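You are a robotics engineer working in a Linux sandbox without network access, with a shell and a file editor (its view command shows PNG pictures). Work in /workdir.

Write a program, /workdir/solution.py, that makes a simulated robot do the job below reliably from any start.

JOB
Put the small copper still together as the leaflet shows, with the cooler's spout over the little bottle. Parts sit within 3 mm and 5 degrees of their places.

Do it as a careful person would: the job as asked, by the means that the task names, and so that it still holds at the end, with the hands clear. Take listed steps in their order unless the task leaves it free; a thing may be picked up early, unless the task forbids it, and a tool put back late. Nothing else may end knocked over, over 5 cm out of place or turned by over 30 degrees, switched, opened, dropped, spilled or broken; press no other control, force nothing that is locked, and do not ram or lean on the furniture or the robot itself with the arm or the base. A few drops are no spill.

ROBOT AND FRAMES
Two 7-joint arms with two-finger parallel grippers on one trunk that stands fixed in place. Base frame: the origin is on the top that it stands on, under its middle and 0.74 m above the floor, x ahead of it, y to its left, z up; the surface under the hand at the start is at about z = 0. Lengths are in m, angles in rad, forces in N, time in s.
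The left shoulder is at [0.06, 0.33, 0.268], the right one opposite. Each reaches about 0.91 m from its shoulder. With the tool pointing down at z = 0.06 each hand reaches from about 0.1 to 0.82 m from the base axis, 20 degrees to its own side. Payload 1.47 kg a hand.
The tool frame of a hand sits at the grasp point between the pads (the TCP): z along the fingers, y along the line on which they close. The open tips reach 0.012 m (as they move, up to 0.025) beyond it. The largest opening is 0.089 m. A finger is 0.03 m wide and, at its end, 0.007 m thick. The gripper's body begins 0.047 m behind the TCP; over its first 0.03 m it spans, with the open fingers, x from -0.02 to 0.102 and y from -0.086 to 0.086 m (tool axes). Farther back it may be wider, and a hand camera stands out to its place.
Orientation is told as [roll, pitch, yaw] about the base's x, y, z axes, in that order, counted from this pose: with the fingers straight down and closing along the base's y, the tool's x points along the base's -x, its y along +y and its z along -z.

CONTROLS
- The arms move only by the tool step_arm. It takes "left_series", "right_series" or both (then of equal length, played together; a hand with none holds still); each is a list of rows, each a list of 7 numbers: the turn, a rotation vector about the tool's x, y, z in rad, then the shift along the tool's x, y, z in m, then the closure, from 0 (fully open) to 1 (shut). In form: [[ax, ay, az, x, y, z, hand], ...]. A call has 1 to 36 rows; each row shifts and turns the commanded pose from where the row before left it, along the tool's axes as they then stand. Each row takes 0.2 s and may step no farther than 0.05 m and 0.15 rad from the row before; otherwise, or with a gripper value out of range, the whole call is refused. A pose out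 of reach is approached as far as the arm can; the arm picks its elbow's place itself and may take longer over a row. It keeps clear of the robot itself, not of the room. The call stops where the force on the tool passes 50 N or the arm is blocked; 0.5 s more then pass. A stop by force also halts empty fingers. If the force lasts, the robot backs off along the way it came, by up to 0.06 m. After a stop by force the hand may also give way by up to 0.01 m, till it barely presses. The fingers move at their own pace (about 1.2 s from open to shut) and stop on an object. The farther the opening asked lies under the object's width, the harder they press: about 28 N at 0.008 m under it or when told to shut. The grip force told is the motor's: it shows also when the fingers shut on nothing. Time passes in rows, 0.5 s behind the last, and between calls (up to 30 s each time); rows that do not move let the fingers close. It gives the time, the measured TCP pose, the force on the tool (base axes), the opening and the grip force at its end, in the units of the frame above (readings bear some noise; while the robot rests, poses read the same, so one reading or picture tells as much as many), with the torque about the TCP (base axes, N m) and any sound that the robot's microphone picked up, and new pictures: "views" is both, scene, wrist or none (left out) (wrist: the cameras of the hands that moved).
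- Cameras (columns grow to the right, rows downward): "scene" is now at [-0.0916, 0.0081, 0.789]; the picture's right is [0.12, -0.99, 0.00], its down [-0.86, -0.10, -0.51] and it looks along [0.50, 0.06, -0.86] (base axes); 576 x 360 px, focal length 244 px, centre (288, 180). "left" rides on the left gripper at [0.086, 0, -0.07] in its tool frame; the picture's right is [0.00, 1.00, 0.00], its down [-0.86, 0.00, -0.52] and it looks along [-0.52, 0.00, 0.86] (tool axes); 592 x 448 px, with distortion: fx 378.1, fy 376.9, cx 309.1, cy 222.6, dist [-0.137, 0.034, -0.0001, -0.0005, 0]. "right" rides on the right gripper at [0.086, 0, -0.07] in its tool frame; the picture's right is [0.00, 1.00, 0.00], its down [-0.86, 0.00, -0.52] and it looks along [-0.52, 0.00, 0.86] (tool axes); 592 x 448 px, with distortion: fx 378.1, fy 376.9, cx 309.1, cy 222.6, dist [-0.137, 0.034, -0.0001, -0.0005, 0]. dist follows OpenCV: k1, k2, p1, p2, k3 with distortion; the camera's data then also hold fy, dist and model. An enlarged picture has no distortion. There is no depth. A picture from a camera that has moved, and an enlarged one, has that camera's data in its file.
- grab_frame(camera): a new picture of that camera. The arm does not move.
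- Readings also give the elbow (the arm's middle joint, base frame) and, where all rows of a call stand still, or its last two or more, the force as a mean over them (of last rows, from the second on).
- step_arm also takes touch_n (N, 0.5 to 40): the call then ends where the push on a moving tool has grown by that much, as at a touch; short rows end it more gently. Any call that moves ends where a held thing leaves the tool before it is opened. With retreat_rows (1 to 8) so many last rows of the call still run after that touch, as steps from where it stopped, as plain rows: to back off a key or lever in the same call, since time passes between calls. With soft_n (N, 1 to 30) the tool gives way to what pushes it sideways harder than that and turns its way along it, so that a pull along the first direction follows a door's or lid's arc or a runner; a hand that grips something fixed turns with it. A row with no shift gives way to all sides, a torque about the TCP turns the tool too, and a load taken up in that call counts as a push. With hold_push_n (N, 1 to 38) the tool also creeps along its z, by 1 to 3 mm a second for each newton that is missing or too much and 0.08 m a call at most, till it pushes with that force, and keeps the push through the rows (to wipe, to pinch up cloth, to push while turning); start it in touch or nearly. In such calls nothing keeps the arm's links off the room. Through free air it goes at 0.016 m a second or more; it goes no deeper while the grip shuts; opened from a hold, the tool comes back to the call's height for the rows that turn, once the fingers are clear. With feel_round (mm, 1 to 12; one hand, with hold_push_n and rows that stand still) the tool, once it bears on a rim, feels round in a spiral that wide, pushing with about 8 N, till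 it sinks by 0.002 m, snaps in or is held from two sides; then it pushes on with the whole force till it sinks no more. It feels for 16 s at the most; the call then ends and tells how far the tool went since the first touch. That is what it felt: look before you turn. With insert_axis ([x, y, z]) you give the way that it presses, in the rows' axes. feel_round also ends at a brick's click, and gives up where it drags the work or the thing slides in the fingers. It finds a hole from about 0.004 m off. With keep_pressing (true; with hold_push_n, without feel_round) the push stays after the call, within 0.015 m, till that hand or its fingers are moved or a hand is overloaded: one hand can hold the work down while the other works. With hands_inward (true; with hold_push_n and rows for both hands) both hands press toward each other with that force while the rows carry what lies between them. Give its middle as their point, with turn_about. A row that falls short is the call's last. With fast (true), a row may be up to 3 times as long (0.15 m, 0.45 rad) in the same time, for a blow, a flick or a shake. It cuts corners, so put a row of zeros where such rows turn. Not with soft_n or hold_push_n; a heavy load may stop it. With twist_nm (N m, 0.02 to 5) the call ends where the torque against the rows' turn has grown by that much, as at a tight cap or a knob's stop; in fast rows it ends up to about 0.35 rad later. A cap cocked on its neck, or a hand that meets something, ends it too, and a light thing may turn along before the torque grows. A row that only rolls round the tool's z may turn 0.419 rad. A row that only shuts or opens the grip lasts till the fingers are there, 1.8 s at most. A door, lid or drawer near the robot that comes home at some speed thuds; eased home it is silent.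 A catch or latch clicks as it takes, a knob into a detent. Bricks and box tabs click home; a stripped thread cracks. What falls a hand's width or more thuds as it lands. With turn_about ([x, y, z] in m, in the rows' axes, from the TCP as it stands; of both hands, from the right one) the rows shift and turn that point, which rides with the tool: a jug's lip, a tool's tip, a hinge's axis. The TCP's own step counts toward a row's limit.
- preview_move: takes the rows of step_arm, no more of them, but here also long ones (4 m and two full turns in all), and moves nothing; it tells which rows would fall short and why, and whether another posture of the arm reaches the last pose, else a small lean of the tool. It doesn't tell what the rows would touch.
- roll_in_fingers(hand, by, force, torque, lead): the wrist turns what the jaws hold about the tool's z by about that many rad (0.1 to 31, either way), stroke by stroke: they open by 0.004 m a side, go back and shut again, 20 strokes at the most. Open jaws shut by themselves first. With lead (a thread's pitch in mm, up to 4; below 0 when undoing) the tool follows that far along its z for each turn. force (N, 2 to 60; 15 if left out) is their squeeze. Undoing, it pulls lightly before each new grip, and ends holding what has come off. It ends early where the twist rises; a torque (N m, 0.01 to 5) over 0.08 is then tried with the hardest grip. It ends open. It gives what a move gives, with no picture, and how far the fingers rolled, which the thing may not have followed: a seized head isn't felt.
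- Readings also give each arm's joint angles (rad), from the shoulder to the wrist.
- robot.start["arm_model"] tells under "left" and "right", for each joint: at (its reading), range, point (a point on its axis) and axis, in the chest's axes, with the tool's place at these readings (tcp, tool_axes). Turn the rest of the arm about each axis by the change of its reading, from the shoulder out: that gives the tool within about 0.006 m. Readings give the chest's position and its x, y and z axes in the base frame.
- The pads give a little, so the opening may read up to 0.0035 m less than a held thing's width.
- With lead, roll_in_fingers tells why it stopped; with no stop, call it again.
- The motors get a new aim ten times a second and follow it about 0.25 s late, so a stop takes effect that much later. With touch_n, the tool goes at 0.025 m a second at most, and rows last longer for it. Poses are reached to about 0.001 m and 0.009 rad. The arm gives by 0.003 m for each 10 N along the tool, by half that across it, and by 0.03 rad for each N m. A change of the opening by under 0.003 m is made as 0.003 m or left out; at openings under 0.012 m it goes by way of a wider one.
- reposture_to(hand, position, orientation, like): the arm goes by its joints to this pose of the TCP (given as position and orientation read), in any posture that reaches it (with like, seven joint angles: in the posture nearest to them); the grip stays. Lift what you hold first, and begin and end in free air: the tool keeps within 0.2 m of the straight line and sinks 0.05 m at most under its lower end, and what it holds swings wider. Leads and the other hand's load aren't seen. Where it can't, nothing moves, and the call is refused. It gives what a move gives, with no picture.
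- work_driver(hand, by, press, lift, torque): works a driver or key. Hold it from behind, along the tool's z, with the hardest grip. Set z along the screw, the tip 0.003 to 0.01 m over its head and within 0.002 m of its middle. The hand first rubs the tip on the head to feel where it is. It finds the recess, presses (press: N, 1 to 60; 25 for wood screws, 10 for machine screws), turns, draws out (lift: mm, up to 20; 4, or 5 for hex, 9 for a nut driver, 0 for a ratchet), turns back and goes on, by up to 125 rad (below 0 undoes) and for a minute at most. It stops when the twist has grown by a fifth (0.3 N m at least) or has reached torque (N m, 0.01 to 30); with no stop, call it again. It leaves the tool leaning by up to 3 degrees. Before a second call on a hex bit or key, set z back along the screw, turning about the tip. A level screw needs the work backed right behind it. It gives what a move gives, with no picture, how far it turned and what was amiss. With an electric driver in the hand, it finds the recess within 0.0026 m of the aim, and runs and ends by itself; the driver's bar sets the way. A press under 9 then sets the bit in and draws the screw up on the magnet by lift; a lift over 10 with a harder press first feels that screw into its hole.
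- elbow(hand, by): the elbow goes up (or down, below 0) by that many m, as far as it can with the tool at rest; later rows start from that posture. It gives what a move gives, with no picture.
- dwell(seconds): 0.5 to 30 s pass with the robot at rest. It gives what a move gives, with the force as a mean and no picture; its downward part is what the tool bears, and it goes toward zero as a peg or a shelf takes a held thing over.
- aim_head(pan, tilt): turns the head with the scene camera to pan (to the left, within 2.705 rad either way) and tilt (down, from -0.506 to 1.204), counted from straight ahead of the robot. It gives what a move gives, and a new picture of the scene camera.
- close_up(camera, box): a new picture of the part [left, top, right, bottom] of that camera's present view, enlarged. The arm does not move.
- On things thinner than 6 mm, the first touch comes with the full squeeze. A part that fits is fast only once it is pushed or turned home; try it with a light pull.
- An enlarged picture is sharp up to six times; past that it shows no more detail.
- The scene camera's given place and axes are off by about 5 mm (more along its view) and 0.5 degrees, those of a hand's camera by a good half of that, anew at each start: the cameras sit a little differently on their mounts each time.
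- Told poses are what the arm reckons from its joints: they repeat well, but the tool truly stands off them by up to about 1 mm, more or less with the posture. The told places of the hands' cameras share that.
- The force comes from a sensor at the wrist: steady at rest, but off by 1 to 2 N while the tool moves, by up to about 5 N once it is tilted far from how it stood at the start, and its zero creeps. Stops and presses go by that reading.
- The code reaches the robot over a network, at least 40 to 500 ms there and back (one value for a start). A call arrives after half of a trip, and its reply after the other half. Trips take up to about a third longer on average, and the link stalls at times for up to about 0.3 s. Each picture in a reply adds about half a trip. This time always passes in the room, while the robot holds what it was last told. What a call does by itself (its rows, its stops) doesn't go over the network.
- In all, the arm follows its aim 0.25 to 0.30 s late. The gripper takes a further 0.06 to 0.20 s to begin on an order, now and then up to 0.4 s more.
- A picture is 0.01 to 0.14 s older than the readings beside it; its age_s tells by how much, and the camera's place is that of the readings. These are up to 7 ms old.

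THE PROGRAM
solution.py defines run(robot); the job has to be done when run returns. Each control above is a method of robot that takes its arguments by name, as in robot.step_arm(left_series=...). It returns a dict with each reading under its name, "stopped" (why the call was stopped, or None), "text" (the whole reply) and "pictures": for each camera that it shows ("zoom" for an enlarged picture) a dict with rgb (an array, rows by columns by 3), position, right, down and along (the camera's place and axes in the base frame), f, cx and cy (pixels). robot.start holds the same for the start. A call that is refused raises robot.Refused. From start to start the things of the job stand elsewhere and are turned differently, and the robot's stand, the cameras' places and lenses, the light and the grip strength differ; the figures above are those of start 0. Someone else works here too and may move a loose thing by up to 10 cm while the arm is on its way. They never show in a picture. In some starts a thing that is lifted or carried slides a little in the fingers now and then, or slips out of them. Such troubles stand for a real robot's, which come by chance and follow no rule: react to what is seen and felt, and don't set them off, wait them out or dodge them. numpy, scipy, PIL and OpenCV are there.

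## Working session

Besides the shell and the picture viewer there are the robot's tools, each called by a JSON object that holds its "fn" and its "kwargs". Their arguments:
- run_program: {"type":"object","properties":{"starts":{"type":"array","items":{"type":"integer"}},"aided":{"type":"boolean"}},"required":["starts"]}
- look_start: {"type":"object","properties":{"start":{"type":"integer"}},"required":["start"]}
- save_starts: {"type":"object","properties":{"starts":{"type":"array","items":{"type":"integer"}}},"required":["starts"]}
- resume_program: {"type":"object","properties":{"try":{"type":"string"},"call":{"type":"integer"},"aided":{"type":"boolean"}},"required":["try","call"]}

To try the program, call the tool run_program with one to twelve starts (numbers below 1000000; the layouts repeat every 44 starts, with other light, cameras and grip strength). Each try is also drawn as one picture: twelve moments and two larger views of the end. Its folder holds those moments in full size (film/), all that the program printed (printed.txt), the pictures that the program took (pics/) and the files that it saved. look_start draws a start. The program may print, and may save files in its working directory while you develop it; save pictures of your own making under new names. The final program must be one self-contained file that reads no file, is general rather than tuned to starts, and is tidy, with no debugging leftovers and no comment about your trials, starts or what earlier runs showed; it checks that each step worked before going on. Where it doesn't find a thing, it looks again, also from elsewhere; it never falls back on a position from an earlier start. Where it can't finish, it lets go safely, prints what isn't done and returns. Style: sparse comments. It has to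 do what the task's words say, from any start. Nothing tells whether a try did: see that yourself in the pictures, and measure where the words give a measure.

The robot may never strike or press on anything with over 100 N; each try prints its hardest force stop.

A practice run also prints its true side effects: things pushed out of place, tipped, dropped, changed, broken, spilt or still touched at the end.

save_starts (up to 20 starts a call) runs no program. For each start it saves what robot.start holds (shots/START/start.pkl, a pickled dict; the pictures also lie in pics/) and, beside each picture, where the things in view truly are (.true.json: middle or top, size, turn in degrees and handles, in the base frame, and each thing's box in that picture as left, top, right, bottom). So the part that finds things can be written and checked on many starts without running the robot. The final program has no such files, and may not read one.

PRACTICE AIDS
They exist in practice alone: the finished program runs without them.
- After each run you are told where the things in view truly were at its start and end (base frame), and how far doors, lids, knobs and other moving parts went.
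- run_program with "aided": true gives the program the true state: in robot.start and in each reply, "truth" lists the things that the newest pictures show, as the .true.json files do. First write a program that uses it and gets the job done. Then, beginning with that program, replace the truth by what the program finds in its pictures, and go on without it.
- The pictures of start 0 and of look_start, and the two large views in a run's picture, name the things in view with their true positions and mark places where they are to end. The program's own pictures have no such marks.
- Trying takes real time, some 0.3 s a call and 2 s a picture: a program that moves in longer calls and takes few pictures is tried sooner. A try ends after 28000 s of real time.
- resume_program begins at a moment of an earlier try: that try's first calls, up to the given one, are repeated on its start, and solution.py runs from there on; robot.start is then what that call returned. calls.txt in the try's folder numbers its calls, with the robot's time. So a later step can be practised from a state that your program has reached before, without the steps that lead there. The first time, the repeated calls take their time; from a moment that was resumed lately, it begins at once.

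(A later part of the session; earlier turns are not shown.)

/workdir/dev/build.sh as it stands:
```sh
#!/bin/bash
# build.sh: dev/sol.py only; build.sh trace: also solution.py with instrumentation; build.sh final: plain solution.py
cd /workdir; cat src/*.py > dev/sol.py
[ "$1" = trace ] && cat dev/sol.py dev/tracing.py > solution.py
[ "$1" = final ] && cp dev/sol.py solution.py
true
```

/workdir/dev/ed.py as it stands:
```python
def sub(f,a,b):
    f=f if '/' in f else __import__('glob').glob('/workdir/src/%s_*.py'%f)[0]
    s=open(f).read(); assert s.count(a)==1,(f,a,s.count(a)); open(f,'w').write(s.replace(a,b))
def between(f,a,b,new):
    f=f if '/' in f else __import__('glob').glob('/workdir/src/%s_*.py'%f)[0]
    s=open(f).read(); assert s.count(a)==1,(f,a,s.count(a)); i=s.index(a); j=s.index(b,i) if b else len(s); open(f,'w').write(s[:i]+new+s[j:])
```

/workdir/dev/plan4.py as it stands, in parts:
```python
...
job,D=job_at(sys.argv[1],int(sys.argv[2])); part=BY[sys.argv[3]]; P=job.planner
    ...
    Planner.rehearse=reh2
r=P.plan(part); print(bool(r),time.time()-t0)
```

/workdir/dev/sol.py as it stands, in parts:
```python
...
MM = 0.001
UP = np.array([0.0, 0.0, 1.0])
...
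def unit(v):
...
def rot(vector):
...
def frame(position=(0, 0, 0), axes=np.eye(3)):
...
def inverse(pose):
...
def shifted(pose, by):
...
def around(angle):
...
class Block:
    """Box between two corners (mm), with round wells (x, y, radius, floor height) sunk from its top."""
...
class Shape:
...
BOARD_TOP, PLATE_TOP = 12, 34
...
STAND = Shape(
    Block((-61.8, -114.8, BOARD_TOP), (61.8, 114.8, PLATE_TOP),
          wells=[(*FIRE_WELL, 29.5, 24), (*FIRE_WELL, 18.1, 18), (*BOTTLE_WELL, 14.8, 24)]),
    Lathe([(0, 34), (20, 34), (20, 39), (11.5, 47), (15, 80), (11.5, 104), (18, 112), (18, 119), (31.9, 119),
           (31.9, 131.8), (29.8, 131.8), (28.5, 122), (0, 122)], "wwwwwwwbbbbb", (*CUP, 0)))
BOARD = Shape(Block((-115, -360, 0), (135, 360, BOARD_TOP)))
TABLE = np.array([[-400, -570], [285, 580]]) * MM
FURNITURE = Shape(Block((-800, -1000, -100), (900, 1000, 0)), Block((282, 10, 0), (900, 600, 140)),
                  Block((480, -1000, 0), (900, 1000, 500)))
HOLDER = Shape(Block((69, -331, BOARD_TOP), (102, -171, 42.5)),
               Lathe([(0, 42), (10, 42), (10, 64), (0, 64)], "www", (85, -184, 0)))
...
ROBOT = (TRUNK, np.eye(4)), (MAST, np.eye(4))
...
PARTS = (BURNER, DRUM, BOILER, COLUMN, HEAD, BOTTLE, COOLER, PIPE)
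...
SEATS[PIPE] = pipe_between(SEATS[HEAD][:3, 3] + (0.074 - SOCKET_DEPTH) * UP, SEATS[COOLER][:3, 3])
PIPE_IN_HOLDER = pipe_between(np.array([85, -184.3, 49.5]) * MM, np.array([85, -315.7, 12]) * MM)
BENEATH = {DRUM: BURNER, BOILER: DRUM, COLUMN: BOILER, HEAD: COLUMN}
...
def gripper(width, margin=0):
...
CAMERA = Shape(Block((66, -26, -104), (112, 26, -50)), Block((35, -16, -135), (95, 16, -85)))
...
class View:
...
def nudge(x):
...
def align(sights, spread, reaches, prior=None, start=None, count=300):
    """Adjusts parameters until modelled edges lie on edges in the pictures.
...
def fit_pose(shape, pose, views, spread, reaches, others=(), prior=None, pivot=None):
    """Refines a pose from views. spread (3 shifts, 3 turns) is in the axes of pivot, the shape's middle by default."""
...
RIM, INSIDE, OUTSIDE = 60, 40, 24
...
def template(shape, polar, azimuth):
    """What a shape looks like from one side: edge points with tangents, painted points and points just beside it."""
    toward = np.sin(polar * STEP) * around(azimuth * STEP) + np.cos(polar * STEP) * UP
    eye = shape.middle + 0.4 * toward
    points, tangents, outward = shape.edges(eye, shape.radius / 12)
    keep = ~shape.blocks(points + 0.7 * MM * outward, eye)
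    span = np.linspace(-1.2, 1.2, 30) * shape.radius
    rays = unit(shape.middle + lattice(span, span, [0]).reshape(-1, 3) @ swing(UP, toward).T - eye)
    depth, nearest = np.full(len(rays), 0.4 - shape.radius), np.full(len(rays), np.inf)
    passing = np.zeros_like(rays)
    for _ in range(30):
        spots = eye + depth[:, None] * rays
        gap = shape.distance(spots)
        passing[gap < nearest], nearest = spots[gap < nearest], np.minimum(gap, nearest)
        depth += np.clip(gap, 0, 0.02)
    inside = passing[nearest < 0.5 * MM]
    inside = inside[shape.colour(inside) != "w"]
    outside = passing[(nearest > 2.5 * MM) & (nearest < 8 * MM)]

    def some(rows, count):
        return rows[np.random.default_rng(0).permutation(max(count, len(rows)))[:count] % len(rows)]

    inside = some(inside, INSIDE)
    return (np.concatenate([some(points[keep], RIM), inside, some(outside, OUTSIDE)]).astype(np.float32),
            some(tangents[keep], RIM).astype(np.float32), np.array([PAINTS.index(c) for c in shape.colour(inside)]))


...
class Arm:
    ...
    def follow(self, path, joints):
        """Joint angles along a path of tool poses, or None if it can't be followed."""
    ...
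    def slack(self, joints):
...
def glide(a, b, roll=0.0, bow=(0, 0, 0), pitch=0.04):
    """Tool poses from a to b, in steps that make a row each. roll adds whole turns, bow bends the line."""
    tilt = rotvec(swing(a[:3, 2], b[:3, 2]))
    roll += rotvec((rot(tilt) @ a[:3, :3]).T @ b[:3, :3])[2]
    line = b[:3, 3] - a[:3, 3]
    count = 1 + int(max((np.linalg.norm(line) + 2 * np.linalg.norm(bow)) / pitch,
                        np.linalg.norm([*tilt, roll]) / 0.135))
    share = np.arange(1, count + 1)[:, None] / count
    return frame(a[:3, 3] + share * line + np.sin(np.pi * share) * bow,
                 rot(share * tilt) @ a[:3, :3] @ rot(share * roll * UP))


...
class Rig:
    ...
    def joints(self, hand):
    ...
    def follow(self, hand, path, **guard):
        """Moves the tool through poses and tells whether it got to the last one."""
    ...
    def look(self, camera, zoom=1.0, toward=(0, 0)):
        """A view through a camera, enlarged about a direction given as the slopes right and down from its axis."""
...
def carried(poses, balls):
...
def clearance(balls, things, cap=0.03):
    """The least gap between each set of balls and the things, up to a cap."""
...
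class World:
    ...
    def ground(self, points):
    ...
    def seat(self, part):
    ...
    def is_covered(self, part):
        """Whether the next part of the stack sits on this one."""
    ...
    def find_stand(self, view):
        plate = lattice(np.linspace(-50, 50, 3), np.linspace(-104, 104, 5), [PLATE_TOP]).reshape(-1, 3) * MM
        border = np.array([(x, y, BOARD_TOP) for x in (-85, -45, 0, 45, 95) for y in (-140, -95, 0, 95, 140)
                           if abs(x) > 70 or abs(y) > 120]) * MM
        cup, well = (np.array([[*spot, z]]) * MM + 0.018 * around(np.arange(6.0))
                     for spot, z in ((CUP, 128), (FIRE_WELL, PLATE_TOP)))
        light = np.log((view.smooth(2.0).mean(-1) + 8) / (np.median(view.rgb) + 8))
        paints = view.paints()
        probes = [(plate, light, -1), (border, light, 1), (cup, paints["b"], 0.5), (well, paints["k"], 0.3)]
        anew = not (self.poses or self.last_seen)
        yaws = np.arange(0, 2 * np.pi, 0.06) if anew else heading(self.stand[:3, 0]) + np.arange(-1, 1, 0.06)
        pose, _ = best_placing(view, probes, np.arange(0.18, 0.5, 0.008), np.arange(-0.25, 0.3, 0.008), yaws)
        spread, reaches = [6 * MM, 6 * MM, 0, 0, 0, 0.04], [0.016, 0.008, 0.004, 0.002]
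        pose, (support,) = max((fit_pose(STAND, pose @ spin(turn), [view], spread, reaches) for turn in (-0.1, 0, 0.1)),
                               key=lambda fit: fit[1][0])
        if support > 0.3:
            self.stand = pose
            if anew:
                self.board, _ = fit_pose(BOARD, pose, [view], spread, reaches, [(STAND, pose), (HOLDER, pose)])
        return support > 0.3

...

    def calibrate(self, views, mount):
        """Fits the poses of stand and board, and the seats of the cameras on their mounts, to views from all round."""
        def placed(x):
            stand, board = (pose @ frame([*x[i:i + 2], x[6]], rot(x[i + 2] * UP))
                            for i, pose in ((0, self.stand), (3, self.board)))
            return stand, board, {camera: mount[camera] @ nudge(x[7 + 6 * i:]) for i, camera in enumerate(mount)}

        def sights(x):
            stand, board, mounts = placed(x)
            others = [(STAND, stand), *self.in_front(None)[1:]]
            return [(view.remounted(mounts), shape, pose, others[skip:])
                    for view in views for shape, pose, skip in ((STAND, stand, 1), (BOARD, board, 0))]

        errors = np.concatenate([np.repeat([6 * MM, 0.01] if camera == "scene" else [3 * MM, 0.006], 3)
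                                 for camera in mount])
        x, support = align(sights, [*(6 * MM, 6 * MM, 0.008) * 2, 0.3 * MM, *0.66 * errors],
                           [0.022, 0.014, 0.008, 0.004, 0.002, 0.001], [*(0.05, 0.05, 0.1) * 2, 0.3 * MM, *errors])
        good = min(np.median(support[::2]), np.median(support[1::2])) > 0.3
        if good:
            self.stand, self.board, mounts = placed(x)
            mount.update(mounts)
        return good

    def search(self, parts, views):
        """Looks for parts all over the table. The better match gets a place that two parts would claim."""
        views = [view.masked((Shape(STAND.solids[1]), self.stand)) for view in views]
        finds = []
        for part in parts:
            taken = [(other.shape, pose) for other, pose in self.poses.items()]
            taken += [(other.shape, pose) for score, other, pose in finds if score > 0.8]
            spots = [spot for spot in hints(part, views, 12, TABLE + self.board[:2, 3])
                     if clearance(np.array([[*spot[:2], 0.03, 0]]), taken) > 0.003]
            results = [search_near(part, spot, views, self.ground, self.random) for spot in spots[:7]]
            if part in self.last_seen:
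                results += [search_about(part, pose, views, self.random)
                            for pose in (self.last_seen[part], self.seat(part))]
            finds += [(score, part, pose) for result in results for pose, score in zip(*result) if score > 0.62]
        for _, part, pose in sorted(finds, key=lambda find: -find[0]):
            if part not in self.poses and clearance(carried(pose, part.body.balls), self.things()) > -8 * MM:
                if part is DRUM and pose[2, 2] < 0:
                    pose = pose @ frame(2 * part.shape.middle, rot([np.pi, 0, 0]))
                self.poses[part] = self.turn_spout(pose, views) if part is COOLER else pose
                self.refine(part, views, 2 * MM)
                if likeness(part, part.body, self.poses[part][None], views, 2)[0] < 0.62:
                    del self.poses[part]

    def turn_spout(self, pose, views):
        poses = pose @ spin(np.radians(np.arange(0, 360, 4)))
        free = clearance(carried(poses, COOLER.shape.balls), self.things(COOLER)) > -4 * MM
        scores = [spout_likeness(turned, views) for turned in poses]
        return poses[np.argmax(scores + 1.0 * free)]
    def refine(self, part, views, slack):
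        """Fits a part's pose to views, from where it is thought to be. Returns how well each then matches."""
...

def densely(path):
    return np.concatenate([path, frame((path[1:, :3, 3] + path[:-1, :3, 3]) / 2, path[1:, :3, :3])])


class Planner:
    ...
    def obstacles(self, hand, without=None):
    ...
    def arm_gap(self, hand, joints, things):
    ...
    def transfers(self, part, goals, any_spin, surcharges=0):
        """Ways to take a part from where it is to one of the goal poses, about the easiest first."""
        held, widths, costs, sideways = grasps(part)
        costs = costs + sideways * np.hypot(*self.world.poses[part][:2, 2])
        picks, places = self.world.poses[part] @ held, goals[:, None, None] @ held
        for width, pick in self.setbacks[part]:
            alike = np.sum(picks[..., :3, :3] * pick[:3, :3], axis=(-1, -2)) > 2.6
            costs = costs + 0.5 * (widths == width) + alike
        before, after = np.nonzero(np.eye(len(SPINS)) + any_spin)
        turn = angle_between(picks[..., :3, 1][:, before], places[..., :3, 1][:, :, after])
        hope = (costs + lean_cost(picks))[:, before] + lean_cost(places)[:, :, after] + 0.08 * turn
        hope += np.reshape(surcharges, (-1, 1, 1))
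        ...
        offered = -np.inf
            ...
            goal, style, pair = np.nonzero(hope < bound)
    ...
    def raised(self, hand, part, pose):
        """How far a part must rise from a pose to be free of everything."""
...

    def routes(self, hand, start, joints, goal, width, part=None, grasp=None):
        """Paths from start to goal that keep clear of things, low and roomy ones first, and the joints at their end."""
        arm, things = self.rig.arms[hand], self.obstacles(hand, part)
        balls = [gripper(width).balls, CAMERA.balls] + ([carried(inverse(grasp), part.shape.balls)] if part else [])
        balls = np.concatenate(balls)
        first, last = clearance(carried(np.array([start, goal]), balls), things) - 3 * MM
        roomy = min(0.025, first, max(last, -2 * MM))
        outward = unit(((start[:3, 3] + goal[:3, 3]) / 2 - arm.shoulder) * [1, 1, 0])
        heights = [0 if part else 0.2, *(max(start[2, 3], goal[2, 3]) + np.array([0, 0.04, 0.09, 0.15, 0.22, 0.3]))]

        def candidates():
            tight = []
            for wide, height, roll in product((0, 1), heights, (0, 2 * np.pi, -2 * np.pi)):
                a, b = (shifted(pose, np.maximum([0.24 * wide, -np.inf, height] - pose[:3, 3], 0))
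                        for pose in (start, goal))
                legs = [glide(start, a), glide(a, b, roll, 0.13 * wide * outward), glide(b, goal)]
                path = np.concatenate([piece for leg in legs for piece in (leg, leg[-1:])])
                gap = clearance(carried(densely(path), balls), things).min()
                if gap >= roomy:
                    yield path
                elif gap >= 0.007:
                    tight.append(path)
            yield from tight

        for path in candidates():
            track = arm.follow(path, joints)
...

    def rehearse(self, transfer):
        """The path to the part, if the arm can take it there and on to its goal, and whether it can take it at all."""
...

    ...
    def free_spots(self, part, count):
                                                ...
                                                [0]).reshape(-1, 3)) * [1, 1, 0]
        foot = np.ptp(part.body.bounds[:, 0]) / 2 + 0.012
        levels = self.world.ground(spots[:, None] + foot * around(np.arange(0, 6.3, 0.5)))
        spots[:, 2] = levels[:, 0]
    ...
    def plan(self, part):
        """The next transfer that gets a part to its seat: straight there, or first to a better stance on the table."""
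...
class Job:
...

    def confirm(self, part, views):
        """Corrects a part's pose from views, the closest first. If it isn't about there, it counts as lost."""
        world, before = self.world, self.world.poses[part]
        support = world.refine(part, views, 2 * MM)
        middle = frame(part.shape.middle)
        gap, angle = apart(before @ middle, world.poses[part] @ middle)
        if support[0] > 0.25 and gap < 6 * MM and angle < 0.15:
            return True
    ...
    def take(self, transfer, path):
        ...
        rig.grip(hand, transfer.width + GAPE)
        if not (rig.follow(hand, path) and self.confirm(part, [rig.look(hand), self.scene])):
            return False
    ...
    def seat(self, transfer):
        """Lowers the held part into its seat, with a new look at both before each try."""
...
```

View /tmp/a.png

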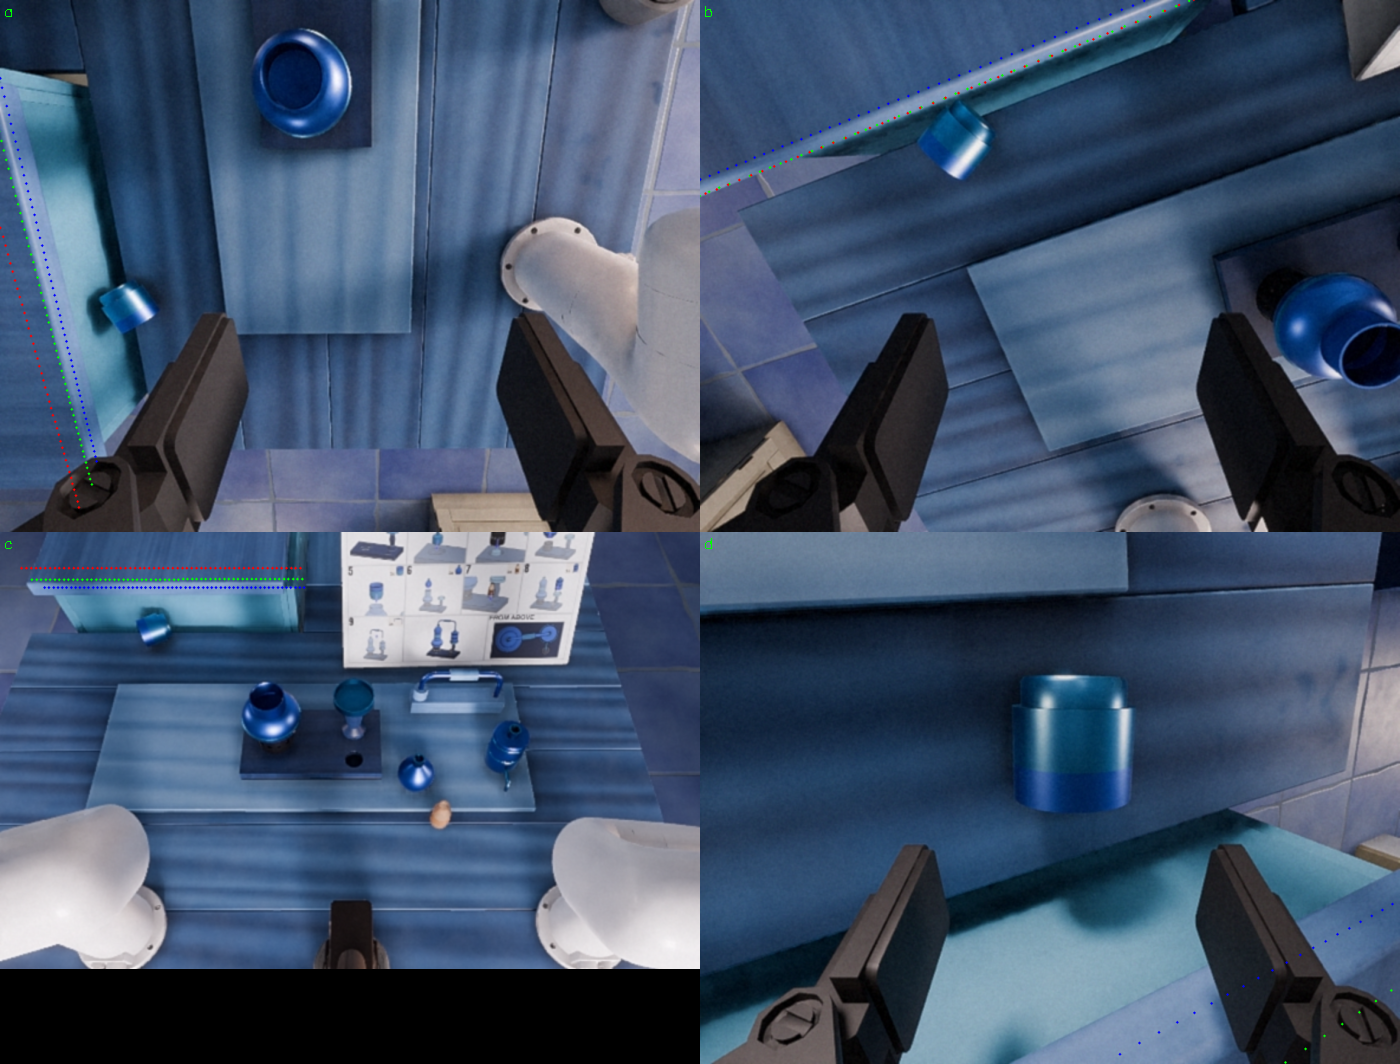

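```bash
cd /workdir && python3 - <<'EOF'
import sys; sys.path.insert(0,'dev')
from ed import *
sub('b','''FURNITURE = Shape(Block((-800, -1000, -100), (900, 1000, 0)), Block((282, 10, 0), (900, 600, 140)),
                  Block((480, -1000, 0), (900, 1000, 500)))''','''FURNITURE = Shape(Block((-800, -1000, -100), (900, 1000, 0)), Block((286, 10, 0), (900, 600, 100)),
                  Block((264, 0, 92), (900, 600, 138)), Block((480, -1000, 0), (900, 1000, 500)))''')
sub('b','BOARD = Shape(Block((-115, -360, 0), (135, 360, BOARD_TOP)))','BOARD = Shape(Block((-115.5, -360, 0), (134.5, 360, BOARD_TOP)))')
sub('b','np.array([85, -184.3, 49.5]) * MM, np.array([85, -315.7, 12]) * MM','np.array([84.5, -184.3, 49.5]) * MM, np.array([84.5, -315.7, 12]) * MM')
sub('d','''    inside = some(inside, INSIDE)
''','''    inside = some(inside if len(inside) else points, INSIDE)
''')
sub('g','''            self.stand = pose
            if anew:
                self.board, _ = fit_pose(BOARD, pose, [view], spread, reaches, [(STAND, pose), (HOLDER, pose)])
''','''            self.stand, self.board = pose, pose if anew else self.board
''')
between('g','    def calibrate','        def sights','''    def calibrate(self, views, mount):
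        """Fits the stand's pose and the seats of the cameras on their mounts to views from all round."""
        def placed(x):
            stand = self.stand @ frame(x[:3], rot(x[3] * UP))
            return (stand, stand if self.board is self.stand else self.board,
                    {camera: mount[camera] @ nudge(x[4 + 6 * i:]) for i, camera in enumerate(mount)})

''')
sub('g','''        x, support = align(sights, [*(6 * MM, 6 * MM, 0.008) * 2, 0.3 * MM, *0.66 * errors],
                           [0.022, 0.014, 0.008, 0.004, 0.002, 0.001], [*(0.05, 0.05, 0.1) * 2, 0.3 * MM, *errors])''',
'''        x, support = align(sights, [6 * MM, 6 * MM, 0.3 * MM, 0.008, *0.66 * errors],
                           [0.022, 0.014, 0.008, 0.004, 0.002, 0.001], [0.05, 0.05, 0.3 * MM, 0.1, *errors])''')
sub('g','''                    del self.poses[part]

''','''                    del self.poses[part]
        for part in reversed(PARTS):
            if part in parts and part not in self.poses and self.is_covered(part):
                self.poses[part] = self.seat(part)

''')
sub('f','''    count = 1 + int(max((np.linalg.norm(line) + 2 * np.linalg.norm(bow)) / pitch,
                        np.linalg.norm([*tilt, roll]) / 0.135))''','''    pace = np.linalg.norm(line + np.outer([np.pi, -np.pi], bow), axis=1).max()
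    count = 1 + int(max(pace / pitch, np.linalg.norm([*tilt, roll]) / 0.135))''')
sub('h','''def densely(path):''','''def detours(start, goal, floor, rolls):
    """Paths between two tool poses: above a floor, at many heights, bowed to either side or drawn off the robot."""
    ends = np.array([start, goal])
    sideways = unit(np.cross(UP, goal[:3, 3] - start[:3, 3]))
    heights = np.arange(max(ends[:, 2, 3].min(), floor), ends[:, 2, 3].max() + 0.3, 0.045)
    nearest = {0, 0.24 * (ends[:, 0, 3].min() < 0.22)}
    for height, x, bow, roll in product(heights, nearest, (0, 0.07, -0.07, 0.15, -0.15), rolls):
        a, b = shifted(ends, np.maximum([x, -np.inf, height] - ends[:, :3, 3], 0))
        legs = glide(start, a), glide(a, b, roll, bow * sideways + abs(a[2, 3] - b[2, 3]) / np.pi * UP), glide(b, goal)
        yield np.concatenate([piece for leg in legs for piece in (leg, leg[-1:])])


def densely(path):''')
between('h','    def routes(','    def rehearse','''    def routes(self, hand, start, joints, goal, width, part=None, grasp=None):
        """Paths from start to goal that keep clear of things, each with the joints at its end.

        Roomy ones come first, and among those the low and short ones, so that a part wouldn't fall far.
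        """
        arm, things = self.rig.arms[hand], self.obstacles(hand, part)
        balls = [gripper(width).balls, CAMERA.balls] + ([carried(inverse(grasp), part.shape.balls)] if part else [])
        balls = np.concatenate(balls)
        first, last = clearance(carried(np.array([start, goal]), balls), things) - 3 * MM
        tracks = {roll: arm.follow(glide(start, goal, roll), joints) for roll in (0, 2 * np.pi, -2 * np.pi)}
        rolls = [roll for roll, track in tracks.items() if track is None or arm.slack(track[-1]) > -0.5]
        paths = sorted(detours(start, goal, 0 if part else 0.2, rolls), key=lambda path: path[:, 2, 3].sum())
        gaps, tried = np.full(len(paths), np.inf), 0
        for margin in np.minimum([0.025, 0.007], min(first, max(last, -2 * MM))):
            for i, path in enumerate(paths):
                for poses in (path[2::6], densely(path)):
                    if gaps[i] >= margin:
                        gaps[i] = min(gaps[i], clearance(carried(poses, balls), things).min())
                if gaps[i] >= margin and tried < 40:
                    gaps[i], tried, track = -np.inf, tried + 1, arm.follow(path, joints)
                    if (track is not None and arm.slack(track[3:]).min() >= 0
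                            and self.arm_gap(hand, track[3:], self.world.things(part)[len(ROBOT):]).min() > 0.005):
                        yield path, track[-1]

''')
sub('h','''        foot = np.ptp(part.body.bounds[:, 0]) / 2 + 0.012
        levels = self.world.ground(spots[:, None] + foot * around(np.arange(0, 6.3, 0.5)))''','''        levels = self.world.ground(spots[:, None] + (part.body.radius + 0.01) * around(np.arange(0, 6.3, 0.5)))''')
sub('h','costs = costs + 0.5 * (widths == width) + alike','costs = costs + 0.5 * (widths == width) + 2.5 * alike')
sub('i','''    def confirm(self, part, views):
        """Corrects a part's pose from views, the closest first. If it isn't about there, it counts as lost."""
        world, before = self.world, self.world.poses[part]
        support = world.refine(part, views, 2 * MM)''','''    def confirm(self, part, fresh, older=()):
        """Corrects a part's pose from views. If no fresh one shows it about there, it counts as lost."""
        world, before = self.world, self.world.poses[part]
        support = world.refine(part, [*fresh, *older], 2 * MM)''')
sub('i','if support[0] > 0.25 and','if support[:len(fresh)].max() > 0.23 and')
sub('i','self.confirm(part, [rig.look(hand), self.scene])','self.confirm(part, [rig.look(hand)], [self.scene])')
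sub('dev/plan4.py',"r=P.plan(part)\n" if False else "print(bool(r),time.time()-t0)","""print(bool(r),time.time()-t0)
if r:
    tr,path=r; pick=job.world.poses[tr.part]@tr.grasp; print(np.round(path[::3,:3,3].T*1e3))
    j=job.rig.arms[tr.hand].follow(path,job.rig.joints(tr.hand))[-1]; t=time.time()
    on,_=next(P.routes(tr.hand,shifted(pick,P.raised(tr.hand,part,job.world.poses[part])),j,shifted(tr.goal@tr.grasp,P.raised(tr.hand,part,tr.goal)),tr.width,part,tr.grasp)); print(len(on),time.time()-t); print(np.round(on[::2,:3,3].T*1e3))""")
EOF
bash dev/build.sh; (python3 dev/plan4.py 017:1 28 head > /tmp/p1.txt &  python3 dev/plan4.py 016:2 28 head > /tmp/p2.txt; wait); cat /tmp/p1.txt /tmp/p2.txt; python3 dev/plan4.py 016:38 34 bottle
```

```text
  0 choose 1
  1 choose 6
  2 choose 1
 24 choose 20
 25 l w58 c10.0 (169 -213 41) lean 10 to 40 cam -26 -> (423 234 52) lean 10 to -5 cam -71 OK
True 24.976086378097534
[[ 281.  277.  271.  266.  260.  255.  249.  244.  240.  179.]
 [ 550.  481.  378.  275.  173.   70.  -33. -136. -205. -205.]
 [ 399.  399.  395.  384.  363.  330.  287.  236.  200.  115.]]
23 0.26188039779663086
[[ 169.  160.  146.  139.  145.  165.  201.  252.  315.  386.  423.  423.]
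 [-213. -175. -102.  -32.   30.   84.  130.  166.  196.  222.  234.  234.]
 [  71.   72.   74.   77.   79.   80.   81.   82.   82.   82.   82.   82.]]
  0 choose 1
  1 choose 5
  2 choose 1
 24 choose 13
 25 l w58 c9.6 (114 8 41) lean 5 to -14 cam 3 -> (357 232 54) lean 5 to -149 cam -132 OK
True 25.3423593044281
[[279. 274. 267. 260. 252. 245. 240. 168. 120.]
 [549. 481. 379. 278. 176.  74.   6.   6.   6.]
 [401. 401. 394. 373. 335. 284. 245. 168. 116.]]
23 0.16697478294372559
[[114. 119. 131. 145. 164. 188. 218. 253. 293. 336. 357. 357.]
 [  8.  29.  71. 109. 143. 171. 193. 209. 220. 228. 232. 232.]
 [ 71.  73.  75.  78.  80.  82.  83.  83.  84.  84.  84.  84.]]
  0 choose 1
  2 choose 6
  3 choose 1
 21 choose 22
 24 r w28 c9.9 (159 -264 35) lean 28 to 1 cam 2 -> (301 312 47) lean 28 to -134 cam -133 OK
True 23.917227029800415
[[ 210.  210.  194.  194.]
 [-263. -263. -264. -264.]
 [ 134.  200.  167.  101.]]
37 0.2553589344024658
[[ 159.  159.  154.  150.  147.  146.  147.  150.  156.  164.  176.  190.  206.  225.  245.  267.  290.  301.  301.]
 [-264. -264. -223. -183. -143. -103.  -64.  -25.   13.   50.   87.  123.  158.  193.  227.  261.  295.  312.  312.]
 [  88.  110.  110.  110.  110.  110.  110.  110.  110.  110.  110.  110.  110.  110.  110.  110.  110.  110.   77.]]
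```

```bash
cd /workdir && python3 - <<'EOF'
import sys; sys.path.insert(0,'dev')
from ed import *
sub('h','''                    if (track is not None and arm.slack(track[3:]).min() >= 0
                            and self.arm_gap(hand, track[3:], self.world.things(part)[len(ROBOT):]).min() > 0.005):
                        yield path, track[-1]
''','''                    if track is not None and arm.slack(track[3:]).min() >= 0:
                        room = self.arm_gap(hand, track, self.world.things(part)[len(ROBOT):])
                        if room.min() > min(0.035, room[0], room[-1]) - 0.005:
                            yield path, track[-1]
''')
EOF
bash dev/build.sh trace; python3 dev/plan4.py 017:25 39 column | tail -12; python3 dev/tstand.py 2>&1 | tail -3
```

```text
  1 choose 6
  2 choose 1
 45 choose 22
 46 l w53 c5.1 (547 383 40) lean 17 to 156 cam 174 -> (432 366 52) lean 17 to 66 cam 84 OK
True 45.97420859336853
[[278. 293. 314. 335. 357. 378. 399. 421. 442. 464. 485. 506. 528. 528.]
 [549. 540. 527. 513. 500. 486. 473. 459. 446. 432. 419. 405. 392. 392.]
 [400. 400. 399. 396. 391. 381. 367. 348. 325. 298. 267. 234. 200. 141.]]
17 0.19638371467590332
[[547. 538. 518. 499. 480. 461. 441. 432. 432.]
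 [383. 382. 379. 376. 373. 370. 367. 366. 366.]
 [ 70.  72.  76.  79.  81.  82.  82.  82.  82.]]
0:4/-0.3/0/-0.3 1:7/-0.4/0/-0.4 2:7/-0.7/0/-0.7 25:4/0.0/0/0.0 34:12/0.1/0/0.1 38:5/0.1/0/0.1 5:2/-0.0/0/-0.0 8:5/0.2/0/0.2 1:7/-0.3/0/-0.3 10:17/0.2/0/0.2 15:3/-0.1/0/-0.1 2:7/-0.7/0/-0.7 25:4/0.0/0/0.0 38:5/0.3/0/0.3 4:7/-0.1/0/-0.1 5:2/-0.1/0/-0.1
0:3/-0.2/0/-0.2 1:7/0.1/0/0.1 2:7/-0.7/0/-0.7 3:12/0.2/0/0.2 4:7/0.2/0/0.2 5:1/-0.3/0/-0.3 6:10/-0.0/0/-0.0 7:11/-0.1/0/-0.1 8:5/-0.0/0/-0.0 9:5/0.2/0/0.2 10:17/-0.2/0/-0.2 11:9/-0.3/0/-0.3 12:3/0.2/0/0.2 13:10/0.1/0/0.1 14:4/0.3/0/0.3 15:2/0.1/0/0.1 16:5/0.6/0/0.6 17:8/0.5/0/0.5 18:4/-0.6/0/-0.6 19:4/0.6/0/0.6 20:6/-0.6/0/-0.6 21:16/1.1/0/1.1 22:4/0.3/0/0.3 23:5/0.1/0/0.1 24:4/0.4/0/0.4 25:4/0.1/0/0.1 26:7/-0.3/0/-0.3 27:4/-0.2/0/-0.2 28:17/0.1/0/0.1 29:3/-0.2/0/-0.2 30:8/0.6/0/0.6 31:13/0.7/0/0.7 32:3/-0.1/0/-0.1 33:3/-0.4/0/-0.4 34:13/0.3/0/0.3 35:2/-0.2/0/-0.2 36:3/0.5/0/0.5 37:12/0.5/0/0.5 38:5/0.0/0/0.0 39:5/0.1/0/0.1
```

{"fn": "run_program", "kwargs": {"starts": [1,2,10,15,11,16,18,19], "aided": true}}

```text
start 1: the program ran to its end; ended at 1000 s after 462 calls; force stops 0; side effects: none; picture: runs/018_start1/film.png
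truly, at the start (base frame, m): spirit burner middle [0.267, 0.168, 0.034], turned 146.0 degrees; fire drum middle [0.27, 0.266, 0.04], turned -84.0 degrees; copper boiler middle [0.477, 0.077, 0.054], turned 91.0 degrees; brass lavender column middle [0.48, 0.26, 0.038], turned 145.0 degrees; copper onion head middle [0.152, -0.208, 0.024], turned 64.0 degrees; little bottle middle [0.2, -0.294, 0.014], turned 88.0 degrees; copper cooler middle [0.346, -0.332, 0.06], turned 40.0 degrees; swan neck pipe middle [0.44, -0.285, 0.061], turned -90.0 degrees; still stand middle [0.355, -0.035, 0.072], turned -90.0 degrees; still board middle [0.365, -0.035, 0.032], turned -90.0 degrees; still leaflet middle [0.63, -0.307, 0.133], turned -88.0 degrees
truly, at the end (base frame, m): fire drum middle [0.36, 0.024, 0.052], turned -79.0 degrees; copper boiler middle [0.36, 0.024, 0.112], turned 88.0 degrees; brass lavender column middle [0.36, 0.024, 0.168], turned 149.0 degrees; copper onion head middle [0.36, 0.024, 0.219], turned 16.0 degrees; little bottle middle [0.321, -0.106, 0.054], turned 38.0 degrees; copper cooler middle [0.362, -0.105, 0.17], turned -89.0 degrees; swan neck pipe middle [0.518, -0.307, 0.026], turned 107.0 degrees
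truly, parts that move: fruit cabinet fifth third drawer slides from 0 (shut) to 296 (open) mm: 0 at the start, 0 to 0 on the way, 0 at the end
Stopped: the pipe won't go into place. Not in place: pipe.

start 2: the program ran to its end; ended at 881 s after 395 calls; force stops 0; side effects: none; picture: runs/018_start2/film.png
truly, at the start (base frame, m): spirit burner middle [0.3, 0.281, 0.034], turned -62.0 degrees; fire drum middle [0.206, 0.387, 0.034], turned -160.0 degrees; copper boiler middle [0.463, 0.204, 0.048], turned 177.0 degrees; brass lavender column middle [0.255, 0.189, 0.038], turned 9.0 degrees; copper onion head middle [0.103, 0.008, 0.024], turned 86.0 degrees; little bottle middle [0.142, -0.208, 0.03], turned 72.0 degrees; copper cooler middle [0.263, -0.3, 0.06], turned -90.0 degrees; swan neck pipe middle [0.39, -0.235, 0.061], turned -90.0 degrees; still stand middle [0.305, 0.015, 0.072], turned -90.0 degrees; still board middle [0.315, 0.015, 0.032], turned -90.0 degrees; still leaflet middle [0.564, -0.267, 0.133], turned -90.0 degrees; egg timer dial middle [0.85, 0.238, 0.184], turned to 0.0 degrees (shut 0.0, open 300.0); fruit cabinet fifth third drawer middle [0.75, 0.364, -0.05], slid to 0.0 (shut 0.0, open 0.296)
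truly, at the end (base frame, m): fire drum middle [0.31, 0.074, 0.052], turned -154.0 degrees; copper boiler middle [0.309, 0.074, 0.112], turned -150.0 degrees; brass lavender column middle [0.308, 0.074, 0.168], turned 0.0 degrees; copper onion head middle [0.309, 0.074, 0.219], turned 179.0 degrees; little bottle middle [0.269, -0.056, 0.054], turned -168.0 degrees; copper cooler middle [0.311, -0.055, 0.17], turned -90.0 degrees; swan neck pipe middle [0.32, 0.009, 0.251], turned -82.0 degrees
truly, parts that move: egg timer dial turns from 0 (shut) to 300 (open) degrees: 0 at the start, 0 to 0 on the way, 0 at the end; fruit cabinet fifth third drawer slides from 0 (shut) to 296 (open) mm: 0 at the start, 0 to 0 on the way, 0 at the end
The still is assembled.

start 10: the program ran to its end; ended at 1399 s after 692 calls; force stops 0; side effects: none; picture: runs/018_start10/film.png
truly, at the start (base frame, m): spirit burner middle [0.321, 0.303, 0.034], turned 24.0 degrees; fire drum middle [0.202, 0.265, 0.028], turned -1.0 degrees; copper boiler middle [0.454, 0.228, 0.054], turned -140.0 degrees; brass lavender column middle [0.44, 0.347, 0.038], turned -95.0 degrees; copper onion head middle [0.305, -0.155, 0.049], turned -90.0 degrees; little bottle middle [0.192, -0.29, 0.014], turned 90.0 degrees; copper cooler middle [0.313, -0.3, 0.06], turned -90.0 degrees; swan neck pipe middle [0.44, -0.235, 0.061], turned -90.0 degrees; still stand middle [0.355, 0.015, 0.072], turned -90.0 degrees; still board middle [0.365, 0.015, 0.032], turned -90.0 degrees; still leaflet middle [0.615, -0.285, 0.133], turned -90.0 degrees
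truly, at the end (base frame, m): spirit burner middle [0.359, 0.074, 0.04], turned 18.0 degrees; fire drum middle [0.359, 0.075, 0.052], turned -1.0 degrees; copper boiler middle [0.358, 0.076, 0.112], turned -143.0 degrees; brass lavender column middle [0.359, 0.076, 0.168], turned -97.0 degrees; copper onion head middle [0.358, 0.076, 0.219], turned -87.0 degrees; little bottle middle [0.318, -0.056, 0.054], turned 55.0 degrees; copper cooler middle [0.36, -0.054, 0.17], turned -90.0 degrees; swan neck pipe middle [0.312, 0.422, 0.015], turned -39.0 degrees
truly, parts that move: fruit cabinet fifth third drawer slides from 0 (shut) to 296 (open) mm: 0 at the start, 0 to 0 on the way, 0 at the end; egg timer dial turns from 0 (shut) to 300 (open) degrees: 0 at the start, 0 to 0 on the way, 0 at the end
Stopped: the pipe won't go into place. Not in place: pipe.

start 15: the program ran to its end; ended at 651 s after 313 calls; force stops 0; side effects: none; picture: runs/018_start15/film.png
truly, at the start (base frame, m): spirit burner middle [0.344, 0.256, 0.034], turned -126.0 degrees; fire drum middle [0.211, 0.392, 0.033], turned 2.0 degrees; copper boiler middle [0.514, 0.216, 0.048], turned -59.0 degrees; brass lavender column middle [0.429, 0.387, 0.038], turned -63.0 degrees; copper onion head middle [0.154, -0.018, 0.024], turned -81.0 degrees; little bottle middle [0.193, -0.193, 0.03], turned -32.0 degrees; copper cooler middle [0.313, -0.25, 0.06], turned -90.0 degrees; swan neck pipe middle [0.44, -0.185, 0.061], turned -90.0 degrees; still stand middle [0.355, 0.065, 0.072], turned -90.0 degrees; still leaflet middle [0.609, -0.232, 0.133], turned -92.0 degrees; still board middle [0.365, 0.065, 0.032], turned -90.0 degrees
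truly, at the end (base frame, m): spirit burner middle [0.359, 0.125, 0.04], turned -127.0 degrees; fire drum middle [0.359, 0.124, 0.052], turned 40.0 degrees; copper boiler middle [0.358, 0.124, 0.112], turned -42.0 degrees; brass lavender column middle [0.358, 0.125, 0.168], turned -66.0 degrees; copper onion head middle [0.359, 0.125, 0.219], turned 0.0 degrees; little bottle middle [0.319, -0.005, 0.054], turned 42.0 degrees; copper cooler middle [0.36, -0.004, 0.17], turned -89.0 degrees; swan neck pipe middle [0.368, 0.06, 0.251], turned -82.0 degrees
truly, parts that move: egg timer dial turns from 0 (shut) to 300 (open) degrees: 0 at the start, 0 to 0 on the way, 0 at the end; fruit cabinet fifth third drawer slides from 0 (shut) to 296 (open) mm: 0 at the start, 0 to 0 on the way, 0 at the end
The still is assembled.

start 11: the program ran to its end; ended at 506 s after 266 calls; force stops 0; side effects: none; picture: runs/018_start11/film.png
truly, at the start (base frame, m): spirit burner middle [0.477, 0.157, 0.034], turned 110.0 degrees; fire drum middle [0.227, 0.375, 0.036], turned -165.0 degrees; copper boiler middle [0.467, 0.264, 0.054], turned 39.0 degrees; brass lavender column middle [0.43, 0.397, 0.038], turned -90.0 degrees; copper onion head middle [0.247, -0.104, 0.049], turned 113.0 degrees; little bottle middle [0.197, -0.235, 0.014], turned 83.0 degrees; copper cooler middle [0.313, -0.25, 0.06], turned -90.0 degrees; swan neck pipe middle [0.44, -0.185, 0.061], turned -90.0 degrees; still stand middle [0.355, 0.065, 0.072], turned -90.0 degrees; still board middle [0.365, 0.065, 0.032], turned -90.0 degrees; still leaflet middle [0.613, -0.254, 0.133], turned -92.0 degrees
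truly, at the end (base frame, m): spirit burner middle [0.36, 0.125, 0.04], turned 111.0 degrees; fire drum middle [0.36, 0.125, 0.052], turned 92.0 degrees; copper boiler middle [0.36, 0.125, 0.112], turned 39.0 degrees; brass lavender column middle [0.36, 0.125, 0.168], turned -88.0 degrees; copper onion head middle [0.36, 0.126, 0.219], turned 113.0 degrees; little bottle middle [0.319, -0.006, 0.054], turned 56.0 degrees; copper cooler middle [0.36, -0.003, 0.17], turned -91.0 degrees; swan neck pipe middle [0.368, 0.061, 0.251], turned -83.0 degrees
truly, parts that move: egg timer dial turns from 0 (shut) to 300 (open) degrees: 0 at the start, 0 to 0 on the way, 0 at the end; fruit cabinet fifth third drawer slides from 0 (shut) to 296 (open) mm: 0 at the start, 0 to 0 on the way, 0 at the end
The still is assembled.

start 16: the program ran to its end; ended at 558 s after 270 calls; force stops 0; side effects: none; picture: runs/018_start16/film.png
truly, at the start (base frame, m): spirit burner middle [0.415, 0.097, 0.034], turned -64.0 degrees; fire drum middle [0.195, 0.371, 0.035], turned -54.0 degrees; copper boiler middle [0.391, 0.281, 0.054], turned 37.0 degrees; brass lavender column middle [0.249, 0.197, 0.038], turned 148.0 degrees; copper onion head middle [0.099, -0.061, 0.024], turned 142.0 degrees; little bottle middle [0.258, -0.222, 0.042], turned 25.0 degrees; copper cooler middle [0.263, -0.3, 0.06], turned -90.0 degrees; swan neck pipe middle [0.39, -0.235, 0.061], turned -90.0 degrees; still leaflet middle [0.566, -0.285, 0.133], turned -89.0 degrees; still stand middle [0.305, 0.015, 0.072], turned -90.0 degrees; still board middle [0.315, 0.015, 0.032], turned -90.0 degrees
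truly, at the end (base frame, m): spirit burner middle [0.31, 0.074, 0.04], turned -65.0 degrees; fire drum middle [0.31, 0.074, 0.052], turned -43.0 degrees; copper boiler middle [0.311, 0.074, 0.112], turned 36.0 degrees; brass lavender column middle [0.31, 0.074, 0.168], turned 153.0 degrees; copper onion head middle [0.31, 0.074, 0.219], turned 101.0 degrees; little bottle middle [0.269, -0.055, 0.054], turned 80.0 degrees; copper cooler middle [0.31, -0.054, 0.17], turned -90.0 degrees; swan neck pipe middle [0.319, 0.01, 0.251], turned -83.0 degrees
truly, parts that move: fruit cabinet fifth third drawer slides from 0 (shut) to 296 (open) mm: 0 at the start, 0 to 0 on the way, 0 at the end; egg timer dial turns from 0 (shut) to 300 (open) degrees: 0 at the start, 0 to 0 on the way, 0 at the end
The still is assembled.

start 18: the program ran to its end; ended at 612 s after 278 calls; force stops 0; side effects: none; picture: runs/018_start18/film.png
truly, at the start (base frame, m): spirit burner middle [0.319, 0.37, 0.034], turned -96.0 degrees; copper boiler middle [0.437, 0.365, 0.054], turned 26.0 degrees; brass lavender column middle [0.228, 0.335, 0.038], turned 147.0 degrees; copper onion head middle [0.095, 0.105, 0.024], turned 86.0 degrees; little bottle middle [0.158, -0.101, 0.03], turned -67.0 degrees; copper cooler middle [0.263, -0.15, 0.06], turned -90.0 degrees; swan neck pipe middle [0.39, -0.085, 0.061], turned -90.0 degrees; still stand middle [0.305, 0.165, 0.072], turned -90.0 degrees; still board middle [0.315, 0.165, 0.032], turned -90.0 degrees; still leaflet middle [0.559, -0.125, 0.133], turned -90.0 degrees
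truly, at the end (base frame, m): spirit burner middle [0.311, 0.225, 0.04], turned -154.0 degrees; fire drum middle [0.309, 0.224, 0.052], turned 93.0 degrees; copper boiler middle [0.31, 0.224, 0.112], turned 22.0 degrees; brass lavender column middle [0.309, 0.225, 0.168], turned 153.0 degrees; copper onion head middle [0.309, 0.225, 0.219], turned 164.0 degrees; little bottle middle [0.268, 0.095, 0.054], turned 45.0 degrees; copper cooler middle [0.309, 0.095, 0.17], turned -89.0 degrees; swan neck pipe middle [0.317, 0.16, 0.251], turned -83.0 degrees
truly, parts that move: fruit cabinet fifth third drawer slides from 0 (shut) to 296 (open) mm: 0 at the start, 0 to 0 on the way, 0 at the end; egg timer dial turns from 0 (shut) to 300 (open) degrees: 0 at the start, 0 to 0 on the way, 0 at the end
The still is assembled.

start 19: the program ran to its end; ended at 566 s after 265 calls; force stops 0; side effects: none; picture: runs/018_start19/film.png
truly, at the start (base frame, m): spirit burner middle [0.172, 0.243, 0.026], turned 145.0 degrees; fire drum middle [0.225, 0.438, 0.036], turned 21.0 degrees; copper boiler middle [0.36, 0.266, 0.054], turned -73.0 degrees; brass lavender column middle [0.394, 0.395, 0.038], turned -10.0 degrees; copper onion head middle [0.112, -0.002, 0.028], turned -85.0 degrees; little bottle middle [0.164, -0.191, 0.03], turned 141.0 degrees; copper cooler middle [0.263, -0.25, 0.06], turned -90.0 degrees; swan neck pipe middle [0.39, -0.185, 0.061], turned -90.0 degrees; still leaflet middle [0.569, -0.16, 0.133], turned -94.0 degrees; still stand middle [0.305, 0.065, 0.072], turned -90.0 degrees; still board middle [0.315, 0.065, 0.032], turned -90.0 degrees; egg timer dial middle [0.85, 0.288, 0.184], turned to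 0.0 degrees (shut 0.0, open 300.0)
truly, at the end (base frame, m): fire drum middle [0.309, 0.124, 0.052], turned -26.0 degrees; copper boiler middle [0.31, 0.125, 0.112], turned -64.0 degrees; brass lavender column middle [0.311, 0.124, 0.168], turned -12.0 degrees; copper onion head middle [0.311, 0.124, 0.219], turned 171.0 degrees; little bottle middle [0.27, -0.006, 0.054], turned 138.0 degrees; copper cooler middle [0.31, -0.005, 0.17], turned -90.0 degrees; swan neck pipe middle [0.319, 0.059, 0.251], turned -83.0 degrees
truly, parts that move: egg timer dial turns from 0 (shut) to 300 (open) degrees: 0 at the start, 0 to 0 on the way, 0 at the end; fruit cabinet fifth third drawer slides from 0 (shut) to 296 (open) mm: 0 at the start, 0 to 0 on the way, 0 at the end
The still is assembled.
```

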